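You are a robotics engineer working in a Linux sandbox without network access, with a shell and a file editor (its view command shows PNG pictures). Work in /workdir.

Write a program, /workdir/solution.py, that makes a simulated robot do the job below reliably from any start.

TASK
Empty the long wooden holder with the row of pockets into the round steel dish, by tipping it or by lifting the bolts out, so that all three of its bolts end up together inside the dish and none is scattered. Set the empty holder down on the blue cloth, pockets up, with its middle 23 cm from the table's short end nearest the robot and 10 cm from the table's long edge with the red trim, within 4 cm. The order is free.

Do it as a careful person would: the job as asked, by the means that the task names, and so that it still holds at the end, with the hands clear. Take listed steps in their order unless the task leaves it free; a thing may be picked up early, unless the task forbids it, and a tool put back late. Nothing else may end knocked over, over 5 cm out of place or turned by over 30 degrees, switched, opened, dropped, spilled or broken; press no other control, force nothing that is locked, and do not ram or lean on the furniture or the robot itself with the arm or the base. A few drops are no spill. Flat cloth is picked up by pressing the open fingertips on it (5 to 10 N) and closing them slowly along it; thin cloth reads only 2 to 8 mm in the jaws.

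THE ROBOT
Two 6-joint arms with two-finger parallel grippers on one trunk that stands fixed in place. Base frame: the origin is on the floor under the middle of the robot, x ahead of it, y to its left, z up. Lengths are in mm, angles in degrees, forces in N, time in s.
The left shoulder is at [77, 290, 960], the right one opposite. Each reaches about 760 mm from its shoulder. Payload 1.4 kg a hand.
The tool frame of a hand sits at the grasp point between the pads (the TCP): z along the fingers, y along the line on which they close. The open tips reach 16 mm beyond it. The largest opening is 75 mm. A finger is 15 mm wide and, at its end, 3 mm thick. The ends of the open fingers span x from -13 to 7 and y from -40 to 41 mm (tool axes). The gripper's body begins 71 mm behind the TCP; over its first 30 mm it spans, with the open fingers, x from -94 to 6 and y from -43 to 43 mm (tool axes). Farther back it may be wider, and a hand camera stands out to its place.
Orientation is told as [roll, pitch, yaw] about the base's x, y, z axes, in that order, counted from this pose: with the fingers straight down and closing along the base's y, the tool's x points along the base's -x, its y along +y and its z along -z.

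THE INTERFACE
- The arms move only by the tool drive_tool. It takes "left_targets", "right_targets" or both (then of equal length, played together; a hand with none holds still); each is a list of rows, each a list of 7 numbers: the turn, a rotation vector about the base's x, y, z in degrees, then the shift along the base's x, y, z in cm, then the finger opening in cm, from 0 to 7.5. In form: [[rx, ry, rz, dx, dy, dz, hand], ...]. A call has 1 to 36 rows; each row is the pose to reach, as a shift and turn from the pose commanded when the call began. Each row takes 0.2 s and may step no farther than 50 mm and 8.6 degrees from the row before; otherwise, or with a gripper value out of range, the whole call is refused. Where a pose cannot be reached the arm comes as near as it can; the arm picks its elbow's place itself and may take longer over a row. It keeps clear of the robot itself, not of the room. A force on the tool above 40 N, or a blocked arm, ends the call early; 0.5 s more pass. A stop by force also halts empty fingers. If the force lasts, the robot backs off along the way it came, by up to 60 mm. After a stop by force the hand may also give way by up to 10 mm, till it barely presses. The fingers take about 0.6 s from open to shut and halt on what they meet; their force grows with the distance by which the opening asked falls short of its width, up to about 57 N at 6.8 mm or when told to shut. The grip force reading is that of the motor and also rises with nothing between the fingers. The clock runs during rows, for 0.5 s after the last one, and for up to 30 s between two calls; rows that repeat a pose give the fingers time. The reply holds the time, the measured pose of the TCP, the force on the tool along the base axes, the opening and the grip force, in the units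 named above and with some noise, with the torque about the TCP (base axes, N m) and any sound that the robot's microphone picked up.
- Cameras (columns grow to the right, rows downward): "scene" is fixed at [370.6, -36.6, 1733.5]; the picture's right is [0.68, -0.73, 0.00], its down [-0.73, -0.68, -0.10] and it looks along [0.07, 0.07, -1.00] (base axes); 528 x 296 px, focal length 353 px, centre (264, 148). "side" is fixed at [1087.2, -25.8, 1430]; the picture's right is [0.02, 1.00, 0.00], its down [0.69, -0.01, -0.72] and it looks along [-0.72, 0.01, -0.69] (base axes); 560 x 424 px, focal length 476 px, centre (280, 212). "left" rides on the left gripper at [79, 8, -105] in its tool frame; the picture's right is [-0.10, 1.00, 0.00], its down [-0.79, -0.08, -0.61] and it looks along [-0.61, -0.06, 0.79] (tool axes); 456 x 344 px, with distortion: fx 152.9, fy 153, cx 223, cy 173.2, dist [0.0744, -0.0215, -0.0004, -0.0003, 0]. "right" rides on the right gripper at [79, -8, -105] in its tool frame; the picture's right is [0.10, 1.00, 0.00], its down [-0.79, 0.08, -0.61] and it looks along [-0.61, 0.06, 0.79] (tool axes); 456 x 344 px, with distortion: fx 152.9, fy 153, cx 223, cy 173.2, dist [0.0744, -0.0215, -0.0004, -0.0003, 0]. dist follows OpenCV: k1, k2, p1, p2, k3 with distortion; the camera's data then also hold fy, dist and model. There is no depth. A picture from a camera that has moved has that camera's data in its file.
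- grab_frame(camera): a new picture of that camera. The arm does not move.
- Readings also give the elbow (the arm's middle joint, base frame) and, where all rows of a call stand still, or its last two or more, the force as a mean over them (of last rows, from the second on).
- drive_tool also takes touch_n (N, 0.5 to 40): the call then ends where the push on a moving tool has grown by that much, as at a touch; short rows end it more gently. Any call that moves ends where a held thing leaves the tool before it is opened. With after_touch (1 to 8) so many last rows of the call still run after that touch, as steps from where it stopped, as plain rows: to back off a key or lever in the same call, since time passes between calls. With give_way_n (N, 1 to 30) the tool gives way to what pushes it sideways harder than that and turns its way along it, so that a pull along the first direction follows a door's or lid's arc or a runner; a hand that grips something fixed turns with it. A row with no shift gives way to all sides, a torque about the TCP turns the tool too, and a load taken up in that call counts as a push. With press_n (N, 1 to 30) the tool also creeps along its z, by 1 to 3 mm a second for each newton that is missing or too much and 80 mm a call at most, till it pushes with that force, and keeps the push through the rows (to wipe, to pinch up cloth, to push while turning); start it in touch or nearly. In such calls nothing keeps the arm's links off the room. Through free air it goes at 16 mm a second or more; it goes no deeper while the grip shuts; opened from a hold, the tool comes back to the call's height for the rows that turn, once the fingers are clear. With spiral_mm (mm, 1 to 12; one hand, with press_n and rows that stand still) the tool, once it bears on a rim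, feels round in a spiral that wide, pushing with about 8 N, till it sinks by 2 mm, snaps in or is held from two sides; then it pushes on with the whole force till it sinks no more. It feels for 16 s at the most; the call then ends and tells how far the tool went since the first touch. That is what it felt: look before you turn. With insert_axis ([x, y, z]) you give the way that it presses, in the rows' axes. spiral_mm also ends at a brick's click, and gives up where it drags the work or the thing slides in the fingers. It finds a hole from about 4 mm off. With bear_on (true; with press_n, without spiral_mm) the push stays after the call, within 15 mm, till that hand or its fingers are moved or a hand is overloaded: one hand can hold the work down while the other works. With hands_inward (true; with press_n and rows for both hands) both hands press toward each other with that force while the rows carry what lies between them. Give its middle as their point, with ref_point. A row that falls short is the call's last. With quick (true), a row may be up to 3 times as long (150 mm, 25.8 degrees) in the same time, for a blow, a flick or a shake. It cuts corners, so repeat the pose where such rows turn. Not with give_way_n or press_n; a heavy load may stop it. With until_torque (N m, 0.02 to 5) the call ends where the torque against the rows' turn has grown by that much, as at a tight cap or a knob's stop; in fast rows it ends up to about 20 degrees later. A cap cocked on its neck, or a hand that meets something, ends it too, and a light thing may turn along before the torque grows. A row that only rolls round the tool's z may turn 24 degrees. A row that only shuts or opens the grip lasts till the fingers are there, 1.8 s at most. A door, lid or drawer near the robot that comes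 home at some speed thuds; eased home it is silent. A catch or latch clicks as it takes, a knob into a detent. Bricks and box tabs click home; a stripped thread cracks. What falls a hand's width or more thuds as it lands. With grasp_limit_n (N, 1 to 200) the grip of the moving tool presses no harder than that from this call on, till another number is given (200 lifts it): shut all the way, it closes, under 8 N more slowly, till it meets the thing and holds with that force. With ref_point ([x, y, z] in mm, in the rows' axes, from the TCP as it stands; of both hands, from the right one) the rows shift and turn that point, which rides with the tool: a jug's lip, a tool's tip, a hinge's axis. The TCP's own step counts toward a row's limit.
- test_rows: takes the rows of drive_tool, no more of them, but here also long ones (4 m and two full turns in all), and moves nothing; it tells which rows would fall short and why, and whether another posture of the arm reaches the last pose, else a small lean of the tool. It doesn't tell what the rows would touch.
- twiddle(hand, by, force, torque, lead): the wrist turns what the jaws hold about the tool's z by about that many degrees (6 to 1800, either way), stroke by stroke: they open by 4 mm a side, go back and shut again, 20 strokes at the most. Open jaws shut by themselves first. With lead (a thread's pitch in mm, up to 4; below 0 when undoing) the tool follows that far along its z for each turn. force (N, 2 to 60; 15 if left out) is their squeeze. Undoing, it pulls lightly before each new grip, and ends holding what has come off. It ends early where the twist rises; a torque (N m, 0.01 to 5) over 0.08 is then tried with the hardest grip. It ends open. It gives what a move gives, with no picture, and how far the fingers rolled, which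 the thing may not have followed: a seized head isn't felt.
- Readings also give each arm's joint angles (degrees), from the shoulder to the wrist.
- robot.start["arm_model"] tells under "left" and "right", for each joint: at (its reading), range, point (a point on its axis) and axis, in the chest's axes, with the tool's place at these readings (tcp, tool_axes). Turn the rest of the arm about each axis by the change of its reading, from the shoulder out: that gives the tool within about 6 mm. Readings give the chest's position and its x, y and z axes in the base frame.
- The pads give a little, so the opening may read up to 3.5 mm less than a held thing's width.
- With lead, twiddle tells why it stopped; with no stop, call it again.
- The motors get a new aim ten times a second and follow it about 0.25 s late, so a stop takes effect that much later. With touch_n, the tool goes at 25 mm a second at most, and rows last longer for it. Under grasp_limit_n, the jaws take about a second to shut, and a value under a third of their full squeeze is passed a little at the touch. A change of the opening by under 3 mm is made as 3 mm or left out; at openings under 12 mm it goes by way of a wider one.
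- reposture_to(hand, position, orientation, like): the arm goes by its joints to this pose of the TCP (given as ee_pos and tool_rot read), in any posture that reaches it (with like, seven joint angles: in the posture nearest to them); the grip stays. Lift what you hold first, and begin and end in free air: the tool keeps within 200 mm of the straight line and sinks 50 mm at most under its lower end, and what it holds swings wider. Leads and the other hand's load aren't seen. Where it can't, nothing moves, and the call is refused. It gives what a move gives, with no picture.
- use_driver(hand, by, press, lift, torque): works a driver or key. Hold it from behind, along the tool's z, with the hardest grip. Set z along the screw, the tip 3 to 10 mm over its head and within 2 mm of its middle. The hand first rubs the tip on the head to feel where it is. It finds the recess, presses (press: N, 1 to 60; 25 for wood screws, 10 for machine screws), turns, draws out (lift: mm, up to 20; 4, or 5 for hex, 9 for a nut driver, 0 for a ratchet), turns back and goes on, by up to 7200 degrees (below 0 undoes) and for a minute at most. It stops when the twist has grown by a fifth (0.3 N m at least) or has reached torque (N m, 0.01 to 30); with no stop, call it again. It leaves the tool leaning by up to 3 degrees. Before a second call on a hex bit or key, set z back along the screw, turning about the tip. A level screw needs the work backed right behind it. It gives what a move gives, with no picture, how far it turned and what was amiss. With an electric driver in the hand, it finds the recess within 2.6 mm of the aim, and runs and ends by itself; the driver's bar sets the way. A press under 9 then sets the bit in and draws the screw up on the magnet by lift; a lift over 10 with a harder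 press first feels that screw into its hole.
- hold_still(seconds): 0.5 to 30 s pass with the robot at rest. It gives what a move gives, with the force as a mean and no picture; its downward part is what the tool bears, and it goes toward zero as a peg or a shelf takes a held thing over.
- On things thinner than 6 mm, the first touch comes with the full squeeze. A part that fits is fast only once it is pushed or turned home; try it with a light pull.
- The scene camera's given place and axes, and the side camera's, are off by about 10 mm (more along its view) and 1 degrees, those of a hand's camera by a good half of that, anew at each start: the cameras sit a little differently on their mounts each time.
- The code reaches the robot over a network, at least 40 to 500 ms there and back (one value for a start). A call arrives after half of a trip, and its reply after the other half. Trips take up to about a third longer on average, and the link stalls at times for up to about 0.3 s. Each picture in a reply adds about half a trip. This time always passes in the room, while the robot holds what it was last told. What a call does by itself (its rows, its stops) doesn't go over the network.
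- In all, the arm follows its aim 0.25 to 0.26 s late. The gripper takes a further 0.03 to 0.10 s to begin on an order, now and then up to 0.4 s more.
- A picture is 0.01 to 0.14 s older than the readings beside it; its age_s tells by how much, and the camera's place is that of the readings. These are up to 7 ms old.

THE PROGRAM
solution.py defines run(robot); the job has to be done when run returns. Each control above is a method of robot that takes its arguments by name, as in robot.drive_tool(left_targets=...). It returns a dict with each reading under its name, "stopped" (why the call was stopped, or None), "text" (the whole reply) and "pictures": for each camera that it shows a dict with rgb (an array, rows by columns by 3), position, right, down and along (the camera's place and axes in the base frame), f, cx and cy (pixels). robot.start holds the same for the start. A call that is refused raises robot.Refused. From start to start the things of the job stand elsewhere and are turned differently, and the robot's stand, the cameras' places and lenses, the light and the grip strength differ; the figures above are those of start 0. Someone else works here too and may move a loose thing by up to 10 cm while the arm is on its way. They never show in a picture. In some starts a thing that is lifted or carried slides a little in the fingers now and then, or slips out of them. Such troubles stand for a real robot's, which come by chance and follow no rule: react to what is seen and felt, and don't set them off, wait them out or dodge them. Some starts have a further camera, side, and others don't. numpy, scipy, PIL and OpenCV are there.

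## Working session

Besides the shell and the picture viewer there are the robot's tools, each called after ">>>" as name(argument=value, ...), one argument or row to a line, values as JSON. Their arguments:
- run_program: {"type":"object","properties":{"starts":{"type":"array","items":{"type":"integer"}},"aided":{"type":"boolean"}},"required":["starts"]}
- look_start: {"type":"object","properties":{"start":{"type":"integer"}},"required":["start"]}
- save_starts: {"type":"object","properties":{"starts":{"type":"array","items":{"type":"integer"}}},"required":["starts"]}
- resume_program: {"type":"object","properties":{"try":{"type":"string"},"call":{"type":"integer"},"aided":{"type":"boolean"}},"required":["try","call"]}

Start 0 reads:
t: 0.0
left_ee_pos: [309.5, 122.9, 993.9]
left_tool_rot: [-0.2, -0.1, -0.2]
left_contact_force: [0.8, 0.0, 0.4]
left_moment: [0.02, 0.02, 0.03]
left_width: 75.0
left_grip_force: 0.1
left_joint angles: [31.1, 15.6, 0.0, 83.7, 80.6, 89.8, 30.8]
left_elbow: [137.8, 253.1, 1213.9]
right_ee_pos: [303.5, -131.8, 993.1]
right_tool_rot: [-0.2, 0.8, 0.2]
right_contact_force: [-0.2, -0.7, -0.7]
right_moment: [0.03, 0.02, 0.02]
right_width: 75.0
right_grip_force: 0.1
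right_joint angles: [30.2, 14.2, 0.0, 85.7, 80.9, 89.8, 30.0]
right_elbow: [133.0, -257.0, 1216.0]
chest position: [0.1, -0.0, 959.7]
chest axes: [[1.0, 0.0004, 0.0], [-0.0004, 1.0, 0.0], [0.0, 0.0, 1.0]]
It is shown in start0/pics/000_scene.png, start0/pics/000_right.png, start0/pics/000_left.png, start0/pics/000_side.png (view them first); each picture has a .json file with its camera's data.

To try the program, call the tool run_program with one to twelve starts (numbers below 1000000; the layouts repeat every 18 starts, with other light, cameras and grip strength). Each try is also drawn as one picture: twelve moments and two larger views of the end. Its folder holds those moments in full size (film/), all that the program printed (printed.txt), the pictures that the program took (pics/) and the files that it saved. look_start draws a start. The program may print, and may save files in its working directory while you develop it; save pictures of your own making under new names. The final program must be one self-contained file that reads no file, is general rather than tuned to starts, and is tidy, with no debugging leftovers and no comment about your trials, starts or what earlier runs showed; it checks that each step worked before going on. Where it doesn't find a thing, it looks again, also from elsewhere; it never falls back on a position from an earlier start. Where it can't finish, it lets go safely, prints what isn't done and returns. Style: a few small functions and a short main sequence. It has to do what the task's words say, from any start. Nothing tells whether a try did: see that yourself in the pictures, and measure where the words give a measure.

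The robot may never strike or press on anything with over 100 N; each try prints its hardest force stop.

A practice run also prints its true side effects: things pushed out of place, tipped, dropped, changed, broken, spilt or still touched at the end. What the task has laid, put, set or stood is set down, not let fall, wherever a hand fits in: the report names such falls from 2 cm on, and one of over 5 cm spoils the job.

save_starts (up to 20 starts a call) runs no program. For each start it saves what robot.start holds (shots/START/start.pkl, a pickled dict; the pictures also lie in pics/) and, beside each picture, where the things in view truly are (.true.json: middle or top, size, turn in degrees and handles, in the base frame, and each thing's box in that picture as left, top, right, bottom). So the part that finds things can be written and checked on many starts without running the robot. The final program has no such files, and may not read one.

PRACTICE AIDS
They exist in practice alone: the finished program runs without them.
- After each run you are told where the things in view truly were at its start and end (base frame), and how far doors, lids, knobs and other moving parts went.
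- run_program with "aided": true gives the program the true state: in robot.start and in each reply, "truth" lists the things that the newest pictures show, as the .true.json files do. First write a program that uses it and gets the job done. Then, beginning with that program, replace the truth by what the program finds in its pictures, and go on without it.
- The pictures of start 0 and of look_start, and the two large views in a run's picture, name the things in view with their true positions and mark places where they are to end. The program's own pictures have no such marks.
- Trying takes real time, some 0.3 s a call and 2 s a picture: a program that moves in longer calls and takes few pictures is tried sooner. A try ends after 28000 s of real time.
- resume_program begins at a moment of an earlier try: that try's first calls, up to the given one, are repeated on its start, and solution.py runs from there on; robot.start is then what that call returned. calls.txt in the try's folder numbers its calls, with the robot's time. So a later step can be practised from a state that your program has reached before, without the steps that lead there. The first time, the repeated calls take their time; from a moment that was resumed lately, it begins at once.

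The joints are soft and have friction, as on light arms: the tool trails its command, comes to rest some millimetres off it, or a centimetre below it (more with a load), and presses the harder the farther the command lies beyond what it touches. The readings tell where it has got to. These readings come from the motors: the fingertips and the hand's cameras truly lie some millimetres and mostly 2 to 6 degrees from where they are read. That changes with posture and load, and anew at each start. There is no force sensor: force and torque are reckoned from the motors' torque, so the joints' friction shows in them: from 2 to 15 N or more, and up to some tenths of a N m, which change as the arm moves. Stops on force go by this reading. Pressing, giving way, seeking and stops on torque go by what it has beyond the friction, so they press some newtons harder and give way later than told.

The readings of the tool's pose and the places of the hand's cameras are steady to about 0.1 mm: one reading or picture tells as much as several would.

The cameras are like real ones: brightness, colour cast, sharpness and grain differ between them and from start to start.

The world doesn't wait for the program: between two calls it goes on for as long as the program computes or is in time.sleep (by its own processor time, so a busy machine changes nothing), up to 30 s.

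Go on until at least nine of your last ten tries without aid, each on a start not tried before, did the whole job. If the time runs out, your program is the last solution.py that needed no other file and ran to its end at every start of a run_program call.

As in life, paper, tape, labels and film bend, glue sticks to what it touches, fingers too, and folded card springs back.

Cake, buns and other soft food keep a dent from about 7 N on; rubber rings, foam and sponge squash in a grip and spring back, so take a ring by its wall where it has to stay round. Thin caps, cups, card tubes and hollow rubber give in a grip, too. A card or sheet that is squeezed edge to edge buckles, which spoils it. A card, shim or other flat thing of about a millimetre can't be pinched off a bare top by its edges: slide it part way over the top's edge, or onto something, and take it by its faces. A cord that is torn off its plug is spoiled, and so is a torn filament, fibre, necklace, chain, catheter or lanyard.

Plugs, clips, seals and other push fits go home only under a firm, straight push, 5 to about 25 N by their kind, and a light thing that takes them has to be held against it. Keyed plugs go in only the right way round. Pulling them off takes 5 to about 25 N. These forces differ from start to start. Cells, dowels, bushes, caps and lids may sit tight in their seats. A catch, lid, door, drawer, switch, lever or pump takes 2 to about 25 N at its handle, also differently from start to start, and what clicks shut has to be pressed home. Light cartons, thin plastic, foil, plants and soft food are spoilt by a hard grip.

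```bash
cd /workdir; ls -laR . | head -60; for f in start0/pics/*.json; do echo $f; cat $f; echo; done; nproc; python3 -V
```

```text
.:
total 16
drwxr-xr-x  4 agent agent 4096 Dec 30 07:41 .
drwxr-xr-x 22 root  root  4096 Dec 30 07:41 ..
drwxr-xr-x  2 agent agent 4096 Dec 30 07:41 pics
drwxr-xr-x  3 agent agent 4096 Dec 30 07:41 start0

./pics:
total 8
drwxr-xr-x 2 agent agent 4096 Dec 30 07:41 .
drwxr-xr-x 4 agent agent 4096 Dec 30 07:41 ..

./start0:
total 12
drwxr-xr-x 3 agent agent 4096 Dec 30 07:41 .
drwxr-xr-x 4 agent agent 4096 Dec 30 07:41 ..
drwxr-xr-x 2 agent agent 4096 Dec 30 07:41 pics

./start0/pics:
total 988
drwxr-xr-x 2 agent agent   4096 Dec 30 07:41 .
drwxr-xr-x 3 agent agent   4096 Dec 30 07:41 ..
-rw-r--r-- 1 agent agent    277 Jan  1  1970 000_left.json
-rw-r--r-- 1 agent agent 194823 Jan  1  1970 000_left.png
-rw-r--r-- 1 agent agent    278 Jan  1  1970 000_right.json
-rw-r--r-- 1 agent agent 245162 Jan  1  1970 000_right.png
-rw-r--r-- 1 agent agent    194 Jan  1  1970 000_scene.json
-rw-r--r-- 1 agent agent 211285 Jan  1  1970 000_scene.png
-rw-r--r-- 1 agent agent    195 Jan  1  1970 000_side.json
-rw-r--r-- 1 agent agent 329241 Jan  1  1970 000_side.png
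start0/pics/000_left.json
{"position": [230.5, 131.6, 1098.6], "right": [0.1001, 0.995, -0.0039], "down": [0.7865, -0.0767, 0.6129], "along": [0.6095, -0.0645, -0.7902], "f": 152.9, "cx": 223.0, "cy": 173.2, "fy": 153.0, "dist": [0.0744, -0.0215, -0.0004, -0.0003, 0], "model": "radial", "age_s": 0.039}
start0/pics/000_right.json
{"position": [226.2, -139.0, 1099.4], "right": [-0.1028, 0.9947, -0.0018], "down": [0.7957, 0.0833, 0.5999], "along": [0.5969, 0.0604, -0.8001], "f": 152.9, "cx": 223.0, "cy": 173.2, "fy": 153.0, "dist": [0.0744, -0.0215, -0.0004, -0.0003, 0], "model": "radial", "age_s": 0.025}
start0/pics/000_scene.json
{"position": [370.6, -36.6, 1733.5], "right": [0.6801, -0.7331, 0.0], "down": [-0.7298, -0.677, -0.0956], "along": [0.0701, 0.065, -0.9954], "f": 353.4, "cx": 264.0, "cy": 148.0, "age_s": 0.038}
start0/pics/000_side.json
{"position": [1087.2, -25.8, 1430.0], "right": [0.016, 0.9999, 0.0], "down": [0.6926, -0.0111, -0.7213], "along": [-0.7212, 0.0115, -0.6927], "f": 476.5, "cx": 280.0, "cy": 212.0, "age_s": 0.021}
2
Python 3.13.15
```

View /workdir/start0/pics/000_scene.png

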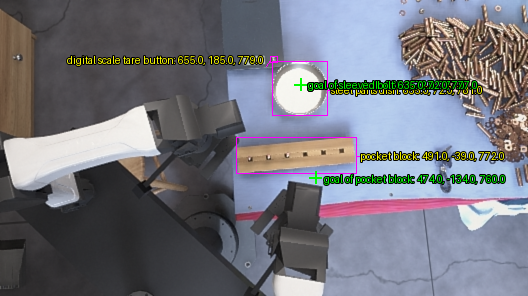

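View /workdir/start0/pics/000_right.png

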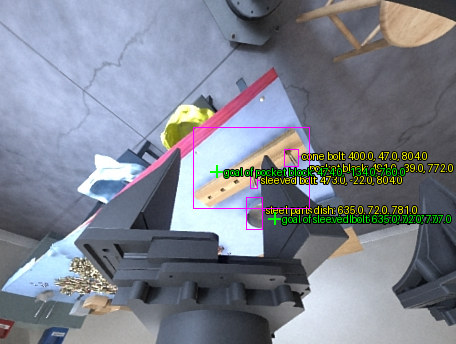

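View /workdir/start0/pics/000_left.png

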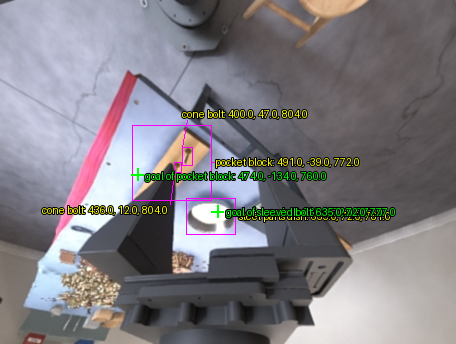

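View /workdir/start0/pics/000_side.png

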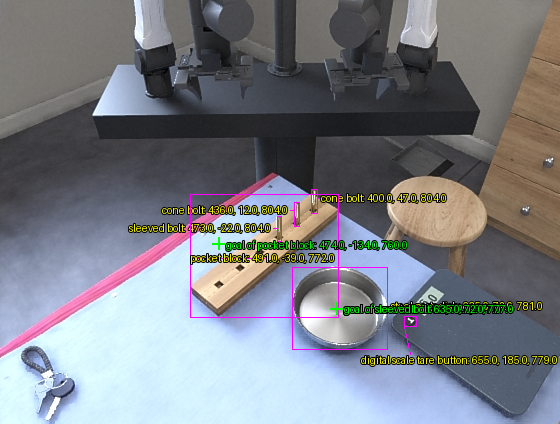

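>>> save_starts(
  starts=[0,1,2,3,4,5,6,7,8,9,10,11,12,13,14,15,16,17],
)

```text
shots/0: start.pkl, pics/000_scene.true.json, pics/000_right.true.json, pics/000_left.true.json, pics/000_side.true.json
shots/1: start.pkl, pics/000_scene.true.json, pics/000_right.true.json, pics/000_left.true.json, pics/000_side.true.json
shots/2: start.pkl, pics/000_scene.true.json, pics/000_right.true.json, pics/000_left.true.json, pics/000_side.true.json
shots/3: start.pkl, pics/000_scene.true.json, pics/000_right.true.json, pics/000_left.true.json, pics/000_side.true.json
shots/4: start.pkl, pics/000_scene.true.json, pics/000_right.true.json, pics/000_left.true.json, pics/000_side.true.json
shots/5: start.pkl, pics/000_scene.true.json, pics/000_right.true.json, pics/000_left.true.json, pics/000_side.true.json
shots/6: start.pkl, pics/000_scene.true.json, pics/000_right.true.json, pics/000_left.true.json, pics/000_side.true.json
shots/7: start.pkl, pics/000_scene.true.json, pics/000_right.true.json, pics/000_left.true.json, pics/000_side.true.json
shots/8: start.pkl, pics/000_scene.true.json, pics/000_right.true.json, pics/000_left.true.json, pics/000_side.true.json
shots/9: start.pkl, pics/000_scene.true.json, pics/000_right.true.json, pics/000_left.true.json, pics/000_side.true.json
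shots/10: start.pkl, pics/000_scene.true.json, pics/000_right.true.json, pics/000_left.true.json, pics/000_side.true.json
shots/11: start.pkl, pics/000_scene.true.json, pics/000_right.true.json, pics/000_left.true.json, pics/000_side.true.json
shots/12: start.pkl, pics/000_scene.true.json, pics/000_right.true.json, pics/000_left.true.json, pics/000_side.true.json
shots/13: start.pkl, pics/000_scene.true.json, pics/000_right.true.json, pics/000_left.true.json, pics/000_side.true.json
shots/14: start.pkl, pics/000_scene.true.json, pics/000_right.true.json, pics/000_left.true.json, pics/000_side.true.json
shots/15: start.pkl, pics/000_scene.true.json, pics/000_right.true.json, pics/000_left.true.json, pics/000_side.true.json
shots/16: start.pkl, pics/000_scene.true.json, pics/000_right.true.json, pics/000_left.true.json, pics/000_side.true.json
shots/17: start.pkl, pics/000_scene.true.json, pics/000_right.true.json, pics/000_left.true.json, pics/000_side.true.json
```

```bash
cd /workdir; ls -R shots/0; for f in shots/0/pics/*.true.json; do echo $f; cat $f; echo; done; python3 -c "
import pickle
s=pickle.load(open('shots/0/start.pkl','rb'))
for k,v in s.items():
    if k=='pictures':
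        for c,p in v.items(): print(c,{a:(b if a!='rgb' else b.shape) for a,b in p.items()})
    else: print(k,v)
"
```

```text
shots/0:
pics
start.pkl

shots/0/pics:
000_left.json
000_left.png
000_left.true.json
000_right.json
000_right.png
000_right.true.json
000_scene.json
000_scene.png
000_scene.true.json
000_side.json
000_side.png
000_side.true.json
shots/0/pics/000_left.true.json
{"time_s": 0.0, "things": [{"name": "cone bolt", "centre": [400.0, 47.0, 804.0], "size": [12.0, 12.0, 65.0], "yaw": -44.0, "tilt": 0, "foot_top_z": [772.0, 837.0], "box": [182, 147, 192, 165]}, {"name": "steel parts dish", "centre": [635.0, 72.0, 781.0], "size": [150.0, 146.0, 42.0], "yaw": -45.0, "tilt": 0, "foot_top_z": [760.0, 802.0], "box": [186, 198, 235, 234]}, {"name": "cone bolt", "centre": [436.0, 12.0, 804.0], "size": [12.0, 12.0, 65.0], "yaw": -24.0, "tilt": 0, "foot_top_z": [772.0, 837.0], "box": [174, 162, 181, 172]}, {"name": "sleeved bolt", "centre": [473.0, -22.0, 804.0], "size": [12.0, 12.0, 65.0], "yaw": -4.0, "tilt": 0, "foot_top_z": [772.0, 837.0]}, {"name": "pocket block", "centre": [491.0, -39.0, 772.0], "size": [320.0, 70.0, 24.0], "yaw": -44.0, "tilt": 0, "foot_top_z": [760.0, 784.0], "box": [132, 125, 211, 200]}, {"name": "left end of the cloth", "top": [552.0, -56.0, 760.0], "size": [320.0, 260.0], "yaw": -45.0}, {"name": "digital scale tare button", "centre": [655.0, 185.0, 779.0], "handles": [[655.0, 185.0, 781.0]], "moves": "slides", "axis": [0.0, 0.0, -1.0], "now": -0.0, "shut_open": [0.0, 2.0]}]}
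shots/0/pics/000_right.true.json
{"time_s": 0.0, "things": [{"name": "cone bolt", "centre": [400.0, 47.0, 804.0], "size": [12.0, 12.0, 65.0], "yaw": -44.0, "tilt": 0, "foot_top_z": [772.0, 837.0], "box": [284, 149, 298, 166]}, {"name": "steel parts dish", "centre": [635.0, 72.0, 781.0], "size": [150.0, 146.0, 42.0], "yaw": -45.0, "tilt": 0, "foot_top_z": [760.0, 802.0], "box": [246, 197, 262, 229]}, {"name": "cone bolt", "centre": [436.0, 12.0, 804.0], "size": [12.0, 12.0, 65.0], "yaw": -24.0, "tilt": 0, "foot_top_z": [772.0, 837.0]}, {"name": "sleeved bolt", "centre": [473.0, -22.0, 804.0], "size": [12.0, 12.0, 65.0], "yaw": -4.0, "tilt": 0, "foot_top_z": [772.0, 837.0], "box": [250, 171, 257, 188]}, {"name": "pocket block", "centre": [491.0, -39.0, 772.0], "size": [320.0, 70.0, 24.0], "yaw": -44.0, "tilt": 0, "foot_top_z": [760.0, 784.0], "box": [193, 127, 309, 208]}, {"name": "left end of the cloth", "top": [552.0, -56.0, 760.0], "size": [320.0, 260.0], "yaw": -45.0}, {"name": "digital scale tare button", "centre": [655.0, 185.0, 779.0], "handles": [[655.0, 185.0, 781.0]], "moves": "slides", "axis": [0.0, 0.0, -1.0], "now": -0.0, "shut_open": [0.0, 2.0]}]}
shots/0/pics/000_scene.true.json
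{"time_s": 0.0, "things": [{"name": "cone bolt", "centre": [400.0, 47.0, 804.0], "size": [12.0, 12.0, 65.0], "yaw": -44.0, "tilt": 0, "foot_top_z": [772.0, 837.0]}, {"name": "steel parts dish", "centre": [635.0, 72.0, 781.0], "size": [150.0, 146.0, 42.0], "yaw": -45.0, "tilt": 0, "foot_top_z": [760.0, 802.0], "box": [272, 61, 327, 115]}, {"name": "cone bolt", "centre": [436.0, 12.0, 804.0], "size": [12.0, 12.0, 65.0], "yaw": -24.0, "tilt": 0, "foot_top_z": [772.0, 837.0]}, {"name": "sleeved bolt", "centre": [473.0, -22.0, 804.0], "size": [12.0, 12.0, 65.0], "yaw": -4.0, "tilt": 0, "foot_top_z": [772.0, 837.0]}, {"name": "pocket block", "centre": [491.0, -39.0, 772.0], "size": [320.0, 70.0, 24.0], "yaw": -44.0, "tilt": 0, "foot_top_z": [760.0, 784.0], "box": [236, 137, 356, 173]}, {"name": "left end of the cloth", "top": [552.0, -56.0, 760.0], "size": [320.0, 260.0], "yaw": -45.0}, {"name": "digital scale tare button", "centre": [655.0, 185.0, 779.0], "handles": [[655.0, 185.0, 781.0]], "moves": "slides", "axis": [0.0, 0.0, -1.0], "now": -0.0, "shut_open": [0.0, 2.0], "box": [270, 56, 277, 62]}]}
shots/0/pics/000_side.true.json
{"time_s": 0.0, "things": [{"name": "cone bolt", "centre": [400.0, 47.0, 804.0], "size": [12.0, 12.0, 65.0], "yaw": -44.0, "tilt": 0, "foot_top_z": [772.0, 837.0], "box": [311, 189, 317, 213]}, {"name": "steel parts dish", "centre": [635.0, 72.0, 781.0], "size": [150.0, 146.0, 42.0], "yaw": -45.0, "tilt": 0, "foot_top_z": [760.0, 802.0], "box": [292, 267, 387, 349]}, {"name": "cone bolt", "centre": [436.0, 12.0, 804.0], "size": [12.0, 12.0, 65.0], "yaw": -24.0, "tilt": 0, "foot_top_z": [772.0, 837.0], "box": [294, 202, 299, 226]}, {"name": "sleeved bolt", "centre": [473.0, -22.0, 804.0], "size": [12.0, 12.0, 65.0], "yaw": -4.0, "tilt": 0, "foot_top_z":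 [772.0, 837.0], "box": [277, 216, 281, 241]}, {"name": "pocket block", "centre": [491.0, -39.0, 772.0], "size": [320.0, 70.0, 24.0], "yaw": -44.0, "tilt": 0, "foot_top_z": [760.0, 784.0], "box": [190, 194, 338, 317]}, {"name": "left end of the cloth", "top": [552.0, -56.0, 760.0], "size": [320.0, 260.0], "yaw": -45.0}, {"name": "digital scale tare button", "centre": [655.0, 185.0, 779.0], "handles": [[655.0, 185.0, 781.0]], "moves": "slides", "axis": [0.0, 0.0, -1.0], "now": -0.0, "shut_open": [0.0, 2.0], "box": [404, 316, 416, 326]}]}
stopped None
text t: 0.0
left_ee_pos: [309.5, 122.9, 993.9]
left_tool_rot: [-0.2, -0.1, -0.2]
left_contact_force: [0.8, 0.0, 0.4]
left_moment: [0.02, 0.02, 0.03]
left_width: 75.0
left_grip_force: 0.1
left_joint angles: [31.1, 15.6, 0.0, 83.7, 80.6, 89.8, 30.8]
left_elbow: [137.8, 253.1, 1213.9]
right_ee_pos: [303.5, -131.8, 993.1]
right_tool_rot: [-0.2, 0.8, 0.2]
right_contact_force: [-0.2, -0.7, -0.7]
right_moment: [0.03, 0.02, 0.02]
right_width: 75.0
right_grip_force: 0.1
right_joint angles: [30.2, 14.2, 0.0, 85.7, 80.9, 89.8, 30.0]
right_elbow: [133.0, -257.0, 1216.0]
chest position: [0.1, -0.0, 959.7]
chest axes: [[1.0, 0.0004, 0.0], [-0.0004, 1.0, 0.0], [0.0, 0.0, 1.0]]
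t 0.0
left_ee_pos [309.5, 122.9, 993.9]
left_tool_rot [-0.2, -0.1, -0.2]
left_contact_force [0.8, 0.0, 0.4]
left_moment [0.02, 0.02, 0.03]
left_width 75.0
left_grip_force 0.1
left_joint angles [31.1, 15.6, 0.0, 83.7, 80.6, 89.8, 30.8]
left_elbow [137.8, 253.1, 1213.9]
right_ee_pos [303.5, -131.8, 993.1]
right_tool_rot [-0.2, 0.8, 0.2]
right_contact_force [-0.2, -0.7, -0.7]
right_moment [0.03, 0.02, 0.02]
right_width 75.0
right_grip_force 0.1
right_joint angles [30.2, 14.2, 0.0, 85.7, 80.9, 89.8, 30.0]
right_elbow [133.0, -257.0, 1216.0]
chest position [0.1, -0.0, 959.7]
chest axes [[1.0, 0.0004, 0.0], [-0.0004, 1.0, 0.0], [0.0, 0.0, 1.0]]
scene {'position': array([ 370.6,  -36.6, 1733.5]), 'right': array([ 0.6801, -0.7331,  0.    ]), 'down': array([-0.7298, -0.677 , -0.0956]), 'along': array([ 0.0701,  0.065 , -0.9954]), 'f': 353.4, 'cx': 264.0, 'cy': 148.0, 'age_s': 0.038, 'rgb': (296, 528, 3)}
right {'position': array([ 226.2, -139. , 1099.4]), 'right': array([-0.1028,  0.9947, -0.0018]), 'down': array([0.7957, 0.0833, 0.5999]), 'along': array([ 0.5969,  0.0604, -0.8001]), 'f': 152.9, 'cx': 223.0, 'cy': 173.2, 'fy': 153.0, 'dist': array([ 0.0744, -0.0215, -0.0004, -0.0003,  0.    ]), 'model': 'radial', 'age_s': 0.025, 'rgb': (344, 456, 3)}
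left {'position': array([ 230.5,  131.6, 1098.6]), 'right': array([ 0.1001,  0.995 , -0.0039]), 'down': array([ 0.7865, -0.0767,  0.6129]), 'along': array([ 0.6095, -0.0645, -0.7902]), 'f': 152.9, 'cx': 223.0, 'cy': 173.2, 'fy': 153.0, 'dist': array([ 0.0744, -0.0215, -0.0004, -0.0003,  0.    ]), 'model': 'radial', 'age_s': 0.039, 'rgb': (344, 456, 3)}
side {'position': array([1087.2,  -25.8, 1430. ]), 'right': array([0.016 , 0.9999, 0.    ]), 'down': array([ 0.6926, -0.0111, -0.7213]), 'along': array([-0.7212,  0.0115, -0.6927]), 'f': 476.5, 'cx': 280.0, 'cy': 212.0, 'age_s': 0.021, 'rgb': (424, 560, 3)}
arm_model {'left': {'at': [31.07, 15.57, 0.0, 83.7, 80.55, 89.82, 30.83], 'range': [[-148.0, 173.0], [-88.0, 118.0], [0.0, 0.0], [2.0, 175.0], [-88.0, 88.0], [2.0, 178.0], [-118.0, 118.0]], 'point': [[60.0, 300.0, -40.9], [77.1, 289.7, 0.0], [77.1, 289.7, 0.0], [137.8, 253.1, 254.3], [353.2, 123.3, 274.1], [387.2, 102.8, 200.2], [353.4, 123.0, 164.8]], 'axis': [[0.0, 0.0, -1.0], [0.5161, 0.8565, 0.0], [0.0, 0.0, 0.0], [0.5161, 0.8565, 0.0], [0.5161, 0.8565, 0.0], [0.8565, -0.5161, 0.0031], [-0.0011, 0.0042, 1.0]], 'slides': [False, False, False, False, False, False, False], 'tcp': [309.6, 122.7, 33.7], 'tool_axes': [[-1.0, 0.0042, -0.0011], [0.0042, 1.0, -0.0042], [0.0011, -0.0042, -1.0]]}, 'right': {'at': [30.24, 14.23, 0.0, 85.71, 80.88, 89.76, 30.03], 'range': [[-148.0, 173.0], [-88.0, 118.0], [0.0, 0.0], [2.0, 175.0], [-88.0, 88.0], [2.0, 178.0], [-118.0, 118.0]], 'point': [[60.0, -300.0, -40.9], [77.3, -289.9, 0.0], [77.3, -289.9, 0.0], [133.3, -257.2, 255.9], [350.8, -130.5, 272.7], [384.0, -111.1, 198.1], [349.4, -131.1, 163.4]], 'axis': [[0.0, 0.0, 1.0], [-0.5036, 0.8639, 0.0], [0.0, 0.0, 0.0], [-0.5036, 0.8639, 0.0], [-0.5036, 0.8639, 0.0], [-0.8638, -0.5036, 0.0143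], [-0.0144, -0.0036, -0.9999]], 'slides': [False, False, False, False, False, False, False], 'tcp': [303.5, -131.8, 33.1], 'tool_axes': [[-0.9999, -0.0036, 0.0144], [-0.0037, 1.0, -0.0036], [-0.0144, -0.0036, -0.9999]]}}
```

```bash
cd /workdir; mkdir -p dev; cat > dev/summ.py <<'E'
import pickle,json,glob,sys,numpy as np
from PIL import Image,ImageDraw
ids=[int(a) for a in sys.argv[1:]] or range(18)
for i in ids:
    s=pickle.load(open(f'shots/{i}/start.pkl','rb'))
    th={}
    for f in sorted(glob.glob(f'shots/{i}/pics/*.true.json')):
        for t in json.load(open(f))['things']:
            th[(t['name'],tuple(t.get('centre',t.get('top'))))]=t
    print('==',i,list(s['pictures']),s['pictures']['scene']['position'],s['pictures']['scene']['f'],s['pictures']['scene']['rgb'].shape,s['left_ee_pos'],s['right_ee_pos'],s['chest position'])
    for k,t in sorted(th.items()): print('   ',k,t.get('size'),t.get('yaw'),t.get('foot_top_z'))
E
python3 dev/summ.py
python3 - <<'E'
from PIL import Image,ImageDraw
import pickle
for n,ids in enumerate([range(0,9),range(9,18)]):
    W=Image.new('RGB',(528*3,296*3))
    for k,i in enumerate(ids):
        s=pickle.load(open(f'/workdir/shots/{i}/start.pkl','rb'))
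        im=Image.fromarray(s['pictures']['scene']['rgb']);ImageDraw.Draw(im).text((3,3),str(i),fill='yellow')
        W.paste(im,(528*(k%3),296*(k//3)))
    W.save(f'/workdir/dev/sc{n}.png')
E
```

```text
== 0 ['scene', 'right', 'left', 'side'] [ 370.6  -36.6 1733.5] 353.4 (296, 528, 3) [309.5, 122.9, 993.9] [303.5, -131.8, 993.1] [0.1, -0.0, 959.7]
    ('cone bolt', (400.0, 47.0, 804.0)) [12.0, 12.0, 65.0] -44.0 [772.0, 837.0]
    ('cone bolt', (436.0, 12.0, 804.0)) [12.0, 12.0, 65.0] -24.0 [772.0, 837.0]
    ('digital scale tare button', (655.0, 185.0, 779.0)) None None None
    ('left end of the cloth', (552.0, -56.0, 760.0)) [320.0, 260.0] -45.0 None
    ('pocket block', (491.0, -39.0, 772.0)) [320.0, 70.0, 24.0] -44.0 [760.0, 784.0]
    ('sleeved bolt', (473.0, -22.0, 804.0)) [12.0, 12.0, 65.0] -4.0 [772.0, 837.0]
    ('steel parts dish', (635.0, 72.0, 781.0)) [150.0, 146.0, 42.0] -45.0 [760.0, 802.0]
== 1 ['scene', 'right', 'left', 'side'] [ 286.8   10.2 1728.3] 335.6 (296, 528, 3) [309.1, 126.1, 995.6] [296.2, -150.7, 993.6] [-0.1, -0.1, 959.9]
    ('cone bolt', (399.0, 74.0, 804.0)) [12.0, 12.0, 65.0] -54.0 [772.0, 837.0]
    ('cone bolt', (428.0, 34.0, 804.0)) [12.0, 12.0, 65.0] -34.0 [772.0, 837.0]
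    ('digital scale', (667.0, 294.0, 769.0)) [170.0, 220.0, 18.0] -45.0 [760.0, 778.0]
    ('digital scale tare button', (646.0, 195.0, 779.0)) None None None
    ('left end of the cloth', (552.0, -56.0, 760.0)) [320.0, 260.0] -45.0 None
    ('pocket block', (472.0, -27.0, 772.0)) [320.0, 70.0, 24.0] -54.0 [760.0, 784.0]
    ('sleeved bolt', (458.0, -6.0, 804.0)) [12.0, 12.0, 65.0] -14.0 [772.0, 837.0]
    ('steel parts dish', (625.0, 82.0, 781.0)) [150.0, 146.0, 42.0] -45.0 [760.0, 802.0]
== 2 ['scene', 'right', 'left', 'side'] [ 119.    56.4 1707.2] 302.5 (296, 528, 3) [309.8, 125.3, 993.5] [307.1, -128.1, 993.3] [-0.3, -0.1, 960.0]
    ('black-headed key', (391.0, -276.0, 763.0)) None None None
    ('cone bolt', (466.0, 1.0, 804.0)) [12.0, 12.0, 65.0] -72.0 [772.0, 837.0]
    ('cone bolt', (468.0, 51.0, 804.0)) [12.0, 12.0, 65.0] -92.0 [772.0, 837.0]
    ('expansion sleeve', (455.0, -406.0, 766.0)) [12.0, 12.0, 50.0] 127.0 [757.0, 774.0]
    ('expansion sleeve', (499.0, -387.0, 766.0)) [12.0, 12.0, 50.0] 165.0 [758.0, 773.0]
    ('flat washer', (367.0, -421.0, 761.0)) [18.0, 18.0, 2.0] 153.0 [760.0, 761.0]
    ('flat washer', (386.0, -436.0, 761.0)) [18.0, 18.0, 2.0] 74.0 [760.0, 761.0]
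    ('flat washer', (395.0, -447.0, 766.0)) [18.0, 18.0, 2.0] 46.0 [763.0, 769.0]
    ('flat washer', (417.0, -442.0, 769.0)) [18.0, 18.0, 2.0] -158.0 [766.0, 773.0]
    ('flat washer', (429.0, -429.0, 764.0)) [18.0, 18.0, 2.0] -26.0 [759.0, 769.0]
    ('key bunch', (337.0, -278.0, 767.0)) [39.0, 106.0, 16.0] -90.0 [758.0, 775.0]
    ('left end of the cloth', (450.0, 70.0, 760.0)) [320.0, 260.0] -90.0 None
    ('pocket block', (463.0, -74.0, 772.0)) [320.0, 70.0, 24.0] -92.0 [760.0, 784.0]
    ('sleeved bolt', (464.0, -49.0, 804.0)) [12.0, 12.0, 65.0] -52.0 [772.0, 837.0]
    ('steel key', (373.0, -296.0, 766.0)) None None None
    ('steel parts dish', (600.0, -108.0, 781.0)) [150.0, 146.0, 42.0] -90.0 [760.0, 802.0]
== 3 ['scene', 'right', 'left', 'side'] [ 505.5   -9.9 1724.2] 406.6 (296, 528, 3) [313.9, 109.5, 994.1] [290.7, -164.3, 1031.5] [-0.0, -0.0, 959.9]
    ('cone bolt', (523.0, -53.0, 804.0)) [12.0, 12.0, 65.0] -36.0 [772.0, 837.0]
    ('cone bolt', (564.0, -82.0, 804.0)) [12.0, 12.0, 65.0] -16.0 [772.0, 837.0]
    ('left end of the cloth', (516.0, -21.0, 760.0)) [320.0, 260.0] -45.0 None
    ('pocket block', (625.0, -126.0, 772.0)) [320.0, 70.0, 24.0] -36.0 [760.0, 784.0]
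    ('sleeved bolt', (605.0, -111.0, 804.0)) [12.0, 12.0, 65.0] 4.0 [772.0, 837.0]
    ('steel parts dish', (714.0, -7.0, 781.0)) [150.0, 146.0, 42.0] -45.0 [760.0, 802.0]
== 4 ['scene', 'right', 'left', 'side'] [ 673.5   72.6 1727.5] 406.6 (296, 528, 3) [297.3, 151.8, 1015.3] [257.9, -90.4, 993.2] [-0.0, -0.1, 960.1]
    ('black-headed key', (341.0, -326.0, 763.0)) None None None
    ('cone bolt', (429.0, 99.0, 804.0)) [12.0, 12.0, 65.0] -89.0 [772.0, 837.0]
    ('cone bolt', (430.0, 49.0, 804.0)) [12.0, 12.0, 65.0] -69.0 [772.0, 837.0]
    ('digital scale tare button', (644.0, 17.0, 779.0)) None None None
    ('expansion sleeve', (570.0, -295.0, 766.0)) [12.0, 12.0, 50.0] 18.0 [757.0, 774.0]
    ('expansion sleeve', (588.0, -310.0, 788.0)) [12.0, 12.0, 50.0] -159.0 [780.0, 797.0]
    ('expansion sleeve', (593.0, -288.0, 777.0)) [12.0, 12.0, 50.0] -65.0 [770.0, 784.0]
    ('expansion sleeve', (600.0, -300.0, 788.0)) [12.0, 12.0, 50.0] 16.0 [781.0, 795.0]
    ('flat washer', (317.0, -471.0, 761.0)) [18.0, 18.0, 2.0] 153.0 [760.0, 761.0]
    ('key bunch', (287.0, -328.0, 767.0)) [39.0, 106.0, 16.0] -90.0 [758.0, 775.0]
    ('left end of the cloth', (400.0, 20.0, 760.0)) [320.0, 260.0] -90.0 None
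    ('pocket block', (432.0, -26.0, 772.0)) [320.0, 70.0, 24.0] -89.0 [760.0, 784.0]
    ('sleeved bolt', (431.0, -1.0, 804.0)) [12.0, 12.0, 65.0] -49.0 [772.0, 837.0]
    ('steel key', (323.0, -346.0, 766.0)) None None None
    ('steel parts dish', (611.0, -130.0, 781.0)) [150.0, 146.0, 42.0] -99.0 [760.0, 802.0]
== 5 ['scene', 'right', 'left', 'side'] [ 613.  -296.2 1680.6] 406.6 (296, 528, 3) [312.2, 117.8, 994.0] [252.4, -103.8, 1022.0] [0.1, 0.3, 960.2]
    ('cone bolt', (523.0, 71.0, 804.0)) [12.0, 12.0, 65.0] -45.0 [772.0, 837.0]
    ('cone bolt', (558.0, 36.0, 804.0)) [12.0, 12.0, 65.0] -25.0 [772.0, 837.0]
    ('left end of the cloth', (622.0, -57.0, 760.0)) [320.0, 260.0] -45.0 None
    ('pocket block', (611.0, -17.0, 772.0)) [320.0, 70.0, 24.0] -45.0 [760.0, 784.0]
    ('sleeved bolt', (593.0, 1.0, 804.0)) [12.0, 12.0, 65.0] -5.0 [772.0, 837.0]
    ('steel parts dish', (703.0, 75.0, 781.0)) [150.0, 146.0, 42.0] -45.0 [760.0, 802.0]
== 6 ['scene', 'right', 'left', 'side'] [ 638.6   32.8 1782.7] 298.6 (296, 528, 3) [305.3, 136.3, 993.6] [299.3, -146.9, 993.4] [-0.0, 0.2, 959.9]
    ('cone bolt', (456.0, 86.0, 804.0)) [12.0, 12.0, 65.0] -44.0 [772.0, 837.0]
    ('cone bolt', (492.0, 51.0, 804.0)) [12.0, 12.0, 65.0] -24.0 [772.0, 837.0]
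    ('digital scale tare button', (653.0, 188.0, 779.0)) None None None
    ('left end of the cloth', (552.0, -56.0, 760.0)) [320.0, 260.0] -45.0 None
    ('pocket block', (545.0, -2.0, 772.0)) [320.0, 70.0, 24.0] -44.0 [760.0, 784.0]
    ('sleeved bolt', (527.0, 16.0, 804.0)) [12.0, 12.0, 65.0] -4.0 [772.0, 837.0]
    ('steel parts dish', (739.0, 25.0, 781.0)) [150.0, 146.0, 42.0] 163.0 [760.0, 802.0]
== 7 ['scene', 'right', 'left', 'side'] [ 186.9  172.4 1820.4] 342.3 (296, 528, 3) [264.1, 461.5, 992.6] [311.7, -120.3, 993.3] [0.0, 0.0, 960.0]
    ('cone bolt', (448.0, 75.0, 804.0)) [12.0, 12.0, 65.0] -45.0 [772.0, 837.0]
    ('cone bolt', (484.0, 40.0, 804.0)) [12.0, 12.0, 65.0] -25.0 [772.0, 837.0]
    ('left end of the cloth', (552.0, -56.0, 760.0)) [320.0, 260.0] -45.0 None
    ('pocket block', (537.0, -13.0, 772.0)) [320.0, 70.0, 24.0] -45.0 [760.0, 784.0]
    ('sleeved bolt', (519.0, 4.0, 804.0)) [12.0, 12.0, 65.0] -5.0 [772.0, 837.0]
    ('steel parts dish', (713.0, 12.0, 781.0)) [150.0, 146.0, 42.0] 36.0 [760.0, 802.0]
== 8 ['scene', 'right', 'left', 'side'] [ 234.7 -172.1 1674.5] 328.7 (296, 528, 3) [267.3, 58.4, 993.8] [312.0, -241.5, 1017.0] [0.0, -0.0, 960.0]
    ('cone bolt', (490.0, -59.0, 804.0)) [12.0, 12.0, 65.0] -34.0 [772.0, 837.0]
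    ('cone bolt', (531.0, -87.0, 804.0)) [12.0, 12.0, 65.0] -14.0 [772.0, 837.0]
    ('left end of the cloth', (552.0, -57.0, 760.0)) [320.0, 260.0] -45.0 None
    ('pocket block', (593.0, -129.0, 772.0)) [320.0, 70.0, 24.0] -34.0 [760.0, 784.0]
    ('sleeved bolt', (573.0, -115.0, 804.0)) [12.0, 12.0, 65.0] 6.0 [772.0, 837.0]
    ('steel parts dish', (719.0, -12.0, 781.0)) [150.0, 146.0, 42.0] -45.0 [760.0, 802.0]
== 9 ['scene', 'right', 'left', 'side'] [ 391.4  -35.4 1749.3] 276.0 (296, 528, 3) [305.6, 135.7, 993.9] [303.9, -140.0, 1020.4] [0.1, -0.0, 960.1]
    ('black-headed key', (441.0, -426.0, 763.0)) None None None
    ('cone bolt', (494.0, 83.0, 804.0)) [12.0, 12.0, 65.0] -75.0 [772.0, 837.0]
    ('cone bolt', (507.0, 34.0, 804.0)) [12.0, 12.0, 65.0] -55.0 [772.0, 837.0]
    ('key bunch', (387.0, -428.0, 767.0)) [39.0, 106.0, 16.0] -90.0 [758.0, 775.0]
    ('left end of the cloth', (500.0, -80.0, 760.0)) [320.0, 260.0] -90.0 None
    ('pocket block', (527.0, -38.0, 772.0)) [320.0, 70.0, 24.0] -75.0 [760.0, 784.0]
    ('sleeved bolt', (520.0, -14.0, 804.0)) [12.0, 12.0, 65.0] -35.0 [772.0, 837.0]
    ('steel key', (423.0, -446.0, 766.0)) None None None
    ('steel parts dish', (701.0, -100.0, 781.0)) [150.0, 146.0, 42.0] -90.0 [760.0, 802.0]
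== 10 ['scene', 'right', 'left', 'side'] [ 584.8  -14.7 1700.6] 331.1 (296, 528, 3) [261.6, 74.4, 993.9] [293.3, -155.6, 992.9] [-0.1, 0.2, 960.0]
    ('cone bolt', (448.0, -24.0, 804.0)) [12.0, 12.0, 65.0] -33.0 [772.0, 837.0]
    ('cone bolt', (490.0, -51.0, 804.0)) [12.0, 12.0, 65.0] -13.0 [772.0, 837.0]
    ('left end of the cloth', (552.0, -56.0, 760.0)) [320.0, 260.0] -45.0 None
    ('pocket block', (553.0, -92.0, 772.0)) [320.0, 70.0, 24.0] -33.0 [760.0, 784.0]
    ('sleeved bolt', (532.0, -78.0, 804.0)) [12.0, 12.0, 65.0] 7.0 [772.0, 837.0]
    ('steel parts dish', (646.0, 61.0, 781.0)) [150.0, 146.0, 42.0] -45.0 [760.0, 802.0]
== 11 ['scene', 'right', 'left', 'side'] [ 513.3  150.9 1720. ] 403.1 (296, 528, 3) [295.5, 154.7, 993.5] [313.7, -117.2, 993.8] [0.2, 0.1, 960.1]
    ('cone bolt', (485.0, 102.0, 804.0)) [12.0, 12.0, 65.0] -63.0 [772.0, 837.0]
    ('cone bolt', (508.0, 57.0, 804.0)) [12.0, 12.0, 65.0] -43.0 [772.0, 837.0]
    ('left end of the cloth', (516.0, -21.0, 760.0)) [320.0, 260.0] -45.0 None
    ('pocket block', (542.0, -10.0, 772.0)) [320.0, 70.0, 24.0] -63.0 [760.0, 784.0]
    ('sleeved bolt', (530.0, 13.0, 804.0)) [12.0, 12.0, 65.0] -23.0 [772.0, 837.0]
    ('steel parts dish', (672.0, 106.0, 781.0)) [150.0, 146.0, 42.0] -45.0 [760.0, 802.0]
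== 12 ['scene', 'right', 'left', 'side'] [ 482.8  269.6 1709.1] 406.6 (296, 528, 3) [285.0, 172.0, 993.1] [262.7, -75.8, 993.5] [-0.1, 0.0, 959.9]
    ('cone bolt', (401.0, 83.0, 804.0)) [12.0, 12.0, 65.0] -39.0 [772.0, 837.0]
    ('cone bolt', (440.0, 52.0, 804.0)) [12.0, 12.0, 65.0] -19.0 [772.0, 837.0]
    ('digital scale', (631.0, 330.0, 769.0)) [170.0, 220.0, 18.0] -45.0 [760.0, 778.0]
    ('digital scale tare button', (610.0, 231.0, 779.0)) None None None
    ('left end of the cloth', (516.0, -21.0, 760.0)) [320.0, 260.0] -45.0 None
    ('pocket block', (499.0, 5.0, 772.0)) [320.0, 70.0, 24.0] -39.0 [760.0, 784.0]
    ('sleeved bolt', (479.0, 21.0, 804.0)) [12.0, 12.0, 65.0] 1.0 [772.0, 837.0]
    ('steel parts dish', (655.0, 77.0, 781.0)) [150.0, 146.0, 42.0] 34.0 [760.0, 802.0]
== 13 ['scene', 'right', 'left', 'side'] [ 262.3   52.6 1653.1] 333.7 (296, 528, 3) [313.5, 113.3, 993.7] [292.0, -155.8, 1014.6] [0.1, 0.0, 960.0]
    ('cone bolt', (544.0, -21.0, 804.0)) [12.0, 12.0, 65.0] -45.0 [772.0, 837.0]
    ('cone bolt', (579.0, -56.0, 804.0)) [12.0, 12.0, 65.0] -25.0 [772.0, 837.0]
    ('left end of the cloth', (516.0, -21.0, 760.0)) [320.0, 260.0] -45.0 None
    ('pocket block', (632.0, -109.0, 772.0)) [320.0, 70.0, 24.0] -45.0 [760.0, 784.0]
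    ('sleeved bolt', (614.0, -91.0, 804.0)) [12.0, 12.0, 65.0] -5.0 [772.0, 837.0]
    ('steel parts dish', (724.0, -17.0, 781.0)) [150.0, 146.0, 42.0] -45.0 [760.0, 802.0]
== 14 ['scene', 'right', 'left', 'side'] [ 494.1 -153.5 1756. ] 406.6 (296, 528, 3) [301.6, 142.3, 993.5] [250.9, -104.3, 1014.3] [0.2, -0.2, 960.0]
    ('cone bolt', (418.0, 106.0, 804.0)) [12.0, 12.0, 65.0] -45.0 [772.0, 837.0]
    ('cone bolt', (453.0, 70.0, 804.0)) [12.0, 12.0, 65.0] -25.0 [772.0, 837.0]
    ('digital scale', (641.0, 321.0, 769.0)) [170.0, 220.0, 18.0] -45.0 [760.0, 778.0]
    ('digital scale tare button', (619.0, 222.0, 779.0)) None None None
    ('left end of the cloth', (516.0, -21.0, 760.0)) [320.0, 260.0] -45.0 None
    ('pocket block', (506.0, 17.0, 772.0)) [320.0, 70.0, 24.0] -45.0 [760.0, 784.0]
    ('sleeved bolt', (489.0, 35.0, 804.0)) [12.0, 12.0, 65.0] -5.0 [772.0, 837.0]
    ('steel parts dish', (701.0, 53.0, 781.0)) [150.0, 146.0, 42.0] 49.0 [760.0, 802.0]
== 15 ['scene', 'right', 'left', 'side'] [ 519.9    4.8 1712.2] 353.7 (296, 528, 3) [313.5, 118.4, 993.6] [290.1, -166.0, 992.8] [-0.1, 0.2, 960.2]
    ('cone bolt', (504.0, -31.0, 804.0)) [12.0, 12.0, 65.0] -47.0 [772.0, 837.0]
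    ('cone bolt', (539.0, -68.0, 804.0)) [12.0, 12.0, 65.0] -27.0 [772.0, 837.0]
    ('left end of the cloth', (516.0, -21.0, 760.0)) [320.0, 260.0] -45.0 None
    ('pocket block', (590.0, -123.0, 772.0)) [320.0, 70.0, 24.0] -47.0 [760.0, 784.0]
    ('sleeved bolt', (573.0, -105.0, 804.0)) [12.0, 12.0, 65.0] -7.0 [772.0, 837.0]
    ('steel parts dish', (705.0, 2.0, 781.0)) [150.0, 146.0, 42.0] -45.0 [760.0, 802.0]
== 16 ['scene', 'right', 'left', 'side'] [ 630.6   30.8 1718.8] 333.4 (296, 528, 3) [310.3, 118.0, 994.0] [303.7, -136.5, 993.8] [-0.1, 0.0, 960.0]
    ('cone bolt', (416.0, 60.0, 804.0)) [12.0, 12.0, 65.0] -61.0 [772.0, 837.0]
    ('cone bolt', (440.0, 16.0, 804.0)) [12.0, 12.0, 65.0] -41.0 [772.0, 837.0]
    ('digital scale tare button', (662.0, 178.0, 779.0)) None None None
    ('left end of the cloth', (552.0, -56.0, 760.0)) [320.0, 260.0] -45.0 None
    ('pocket block', (476.0, -50.0, 772.0)) [320.0, 70.0, 24.0] -61.0 [760.0, 784.0]
    ('sleeved bolt', (464.0, -28.0, 804.0)) [12.0, 12.0, 65.0] -21.0 [772.0, 837.0]
    ('steel parts dish', (641.0, 66.0, 781.0)) [150.0, 146.0, 42.0] -45.0 [760.0, 802.0]
== 17 ['scene', 'right', 'left', 'side'] [ 660.9  -86.3 1728.2] 338.5 (296, 528, 3) [296.0, 151.1, 993.5] [296.2, -150.2, 992.7] [0.2, 0.1, 960.3]
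    ('cone bolt', (430.0, 77.0, 804.0)) [12.0, 12.0, 65.0] -48.0 [772.0, 837.0]
    ('cone bolt', (463.0, 40.0, 804.0)) [12.0, 12.0, 65.0] -28.0 [772.0, 837.0]
    ('digital scale tare button', (624.0, 216.0, 779.0)) None None None
    ('left end of the cloth', (516.0, -21.0, 760.0)) [320.0, 260.0] -45.0 None
    ('pocket block', (513.0, -15.0, 772.0)) [320.0, 70.0, 24.0] -48.0 [760.0, 784.0]
    ('sleeved bolt', (497.0, 3.0, 804.0)) [12.0, 12.0, 65.0] -8.0 [772.0, 837.0]
    ('steel parts dish', (682.0, 77.0, 781.0)) [150.0, 146.0, 42.0] -147.0 [760.0, 802.0]
```

View /workdir/dev/sc0.png

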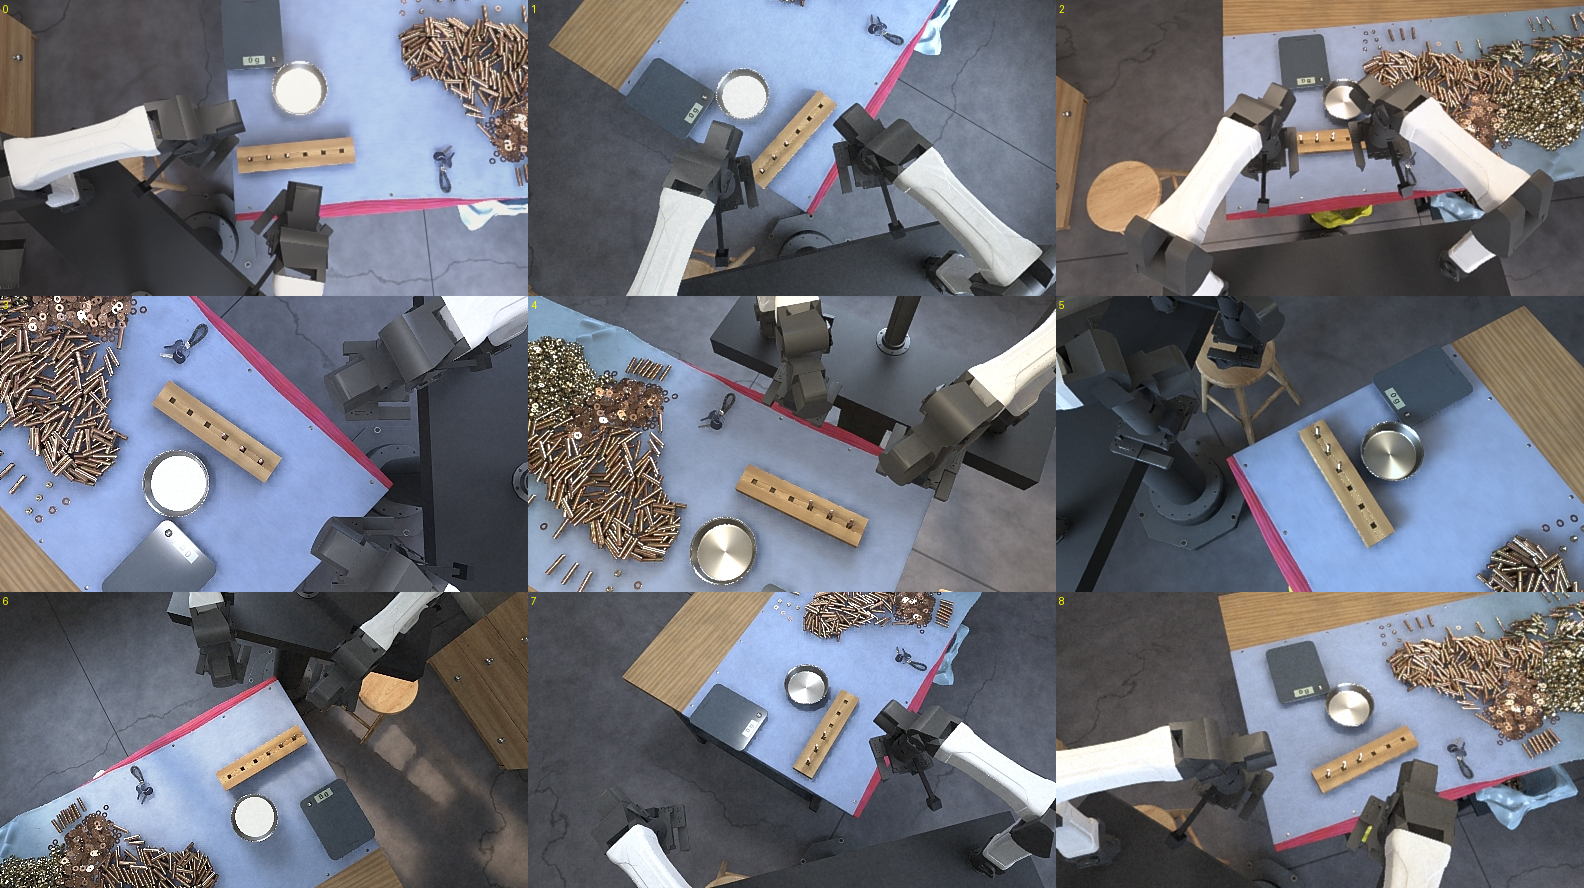

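View /workdir/dev/sc1.png

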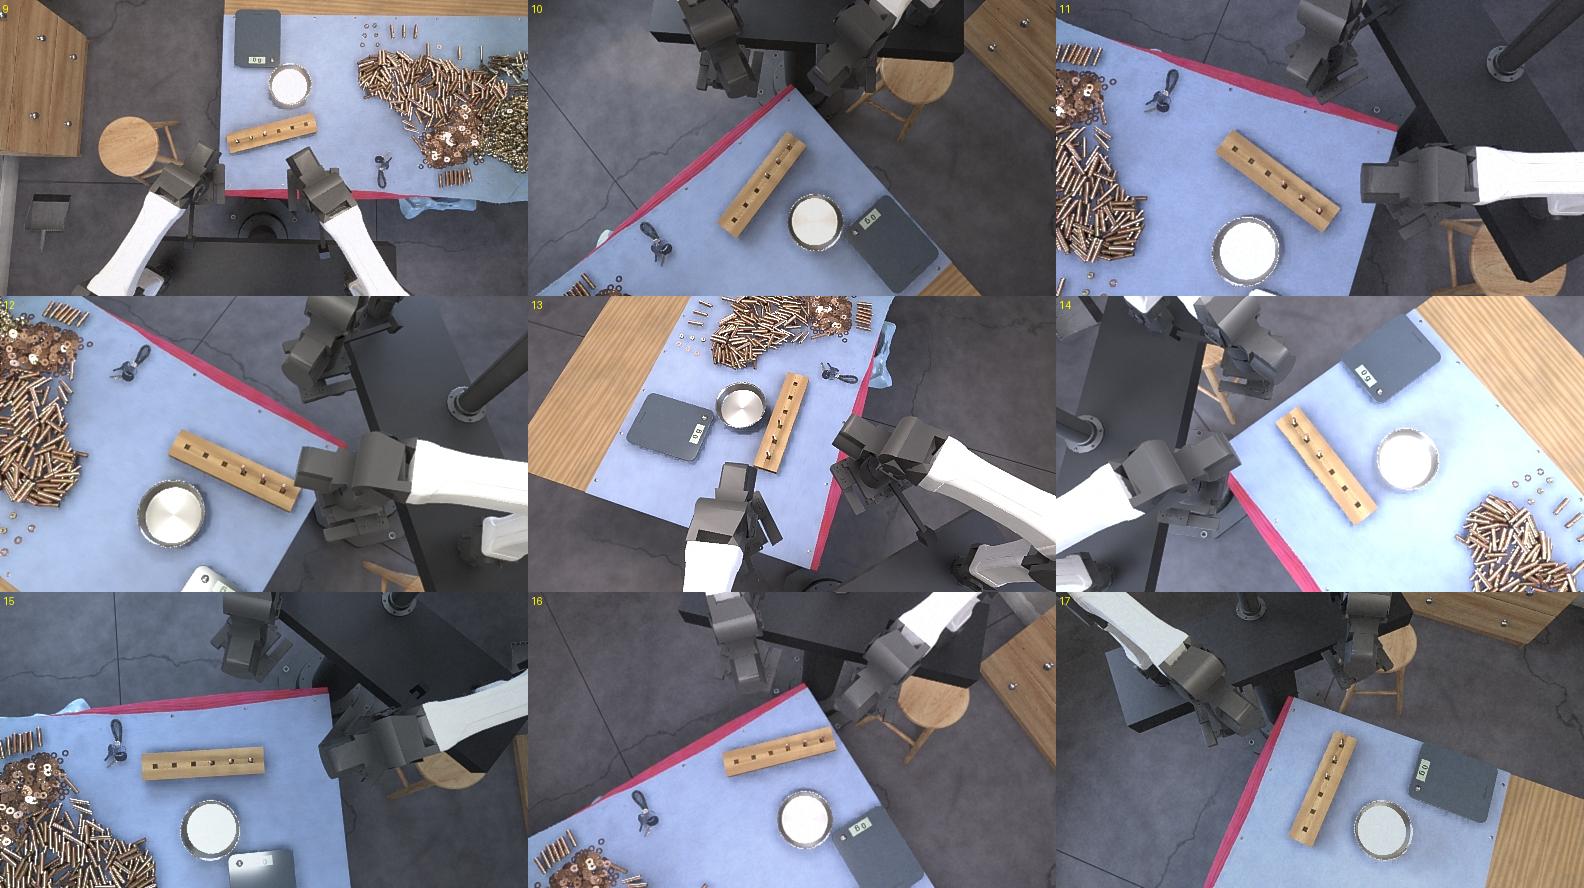

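```bash
cd /workdir; python3 - <<'E'
from PIL import Image,ImageDraw
import pickle
W=Image.new('RGB',(560*3,424*3))
for k,i in enumerate([1,2,3,4,5,7,9,12,13]):
    s=pickle.load(open(f'/workdir/shots/{i}/start.pkl','rb'))
    im=Image.fromarray(s['pictures']['side']['rgb']);ImageDraw.Draw(im).text((3,3),str(i),fill='yellow')
    W.paste(im,(560*(k%3),424*(k//3)))
W.save(f'/workdir/dev/sd.png')
s=pickle.load(open(f'/workdir/shots/0/start.pkl','rb'))
im=Image.fromarray(s['pictures']['side']['rgb']).crop((170,160,410,360)).resize((1200,1000),Image.BICUBIC);im.save('dev/z.png')
E
```

```text
(no output)
```

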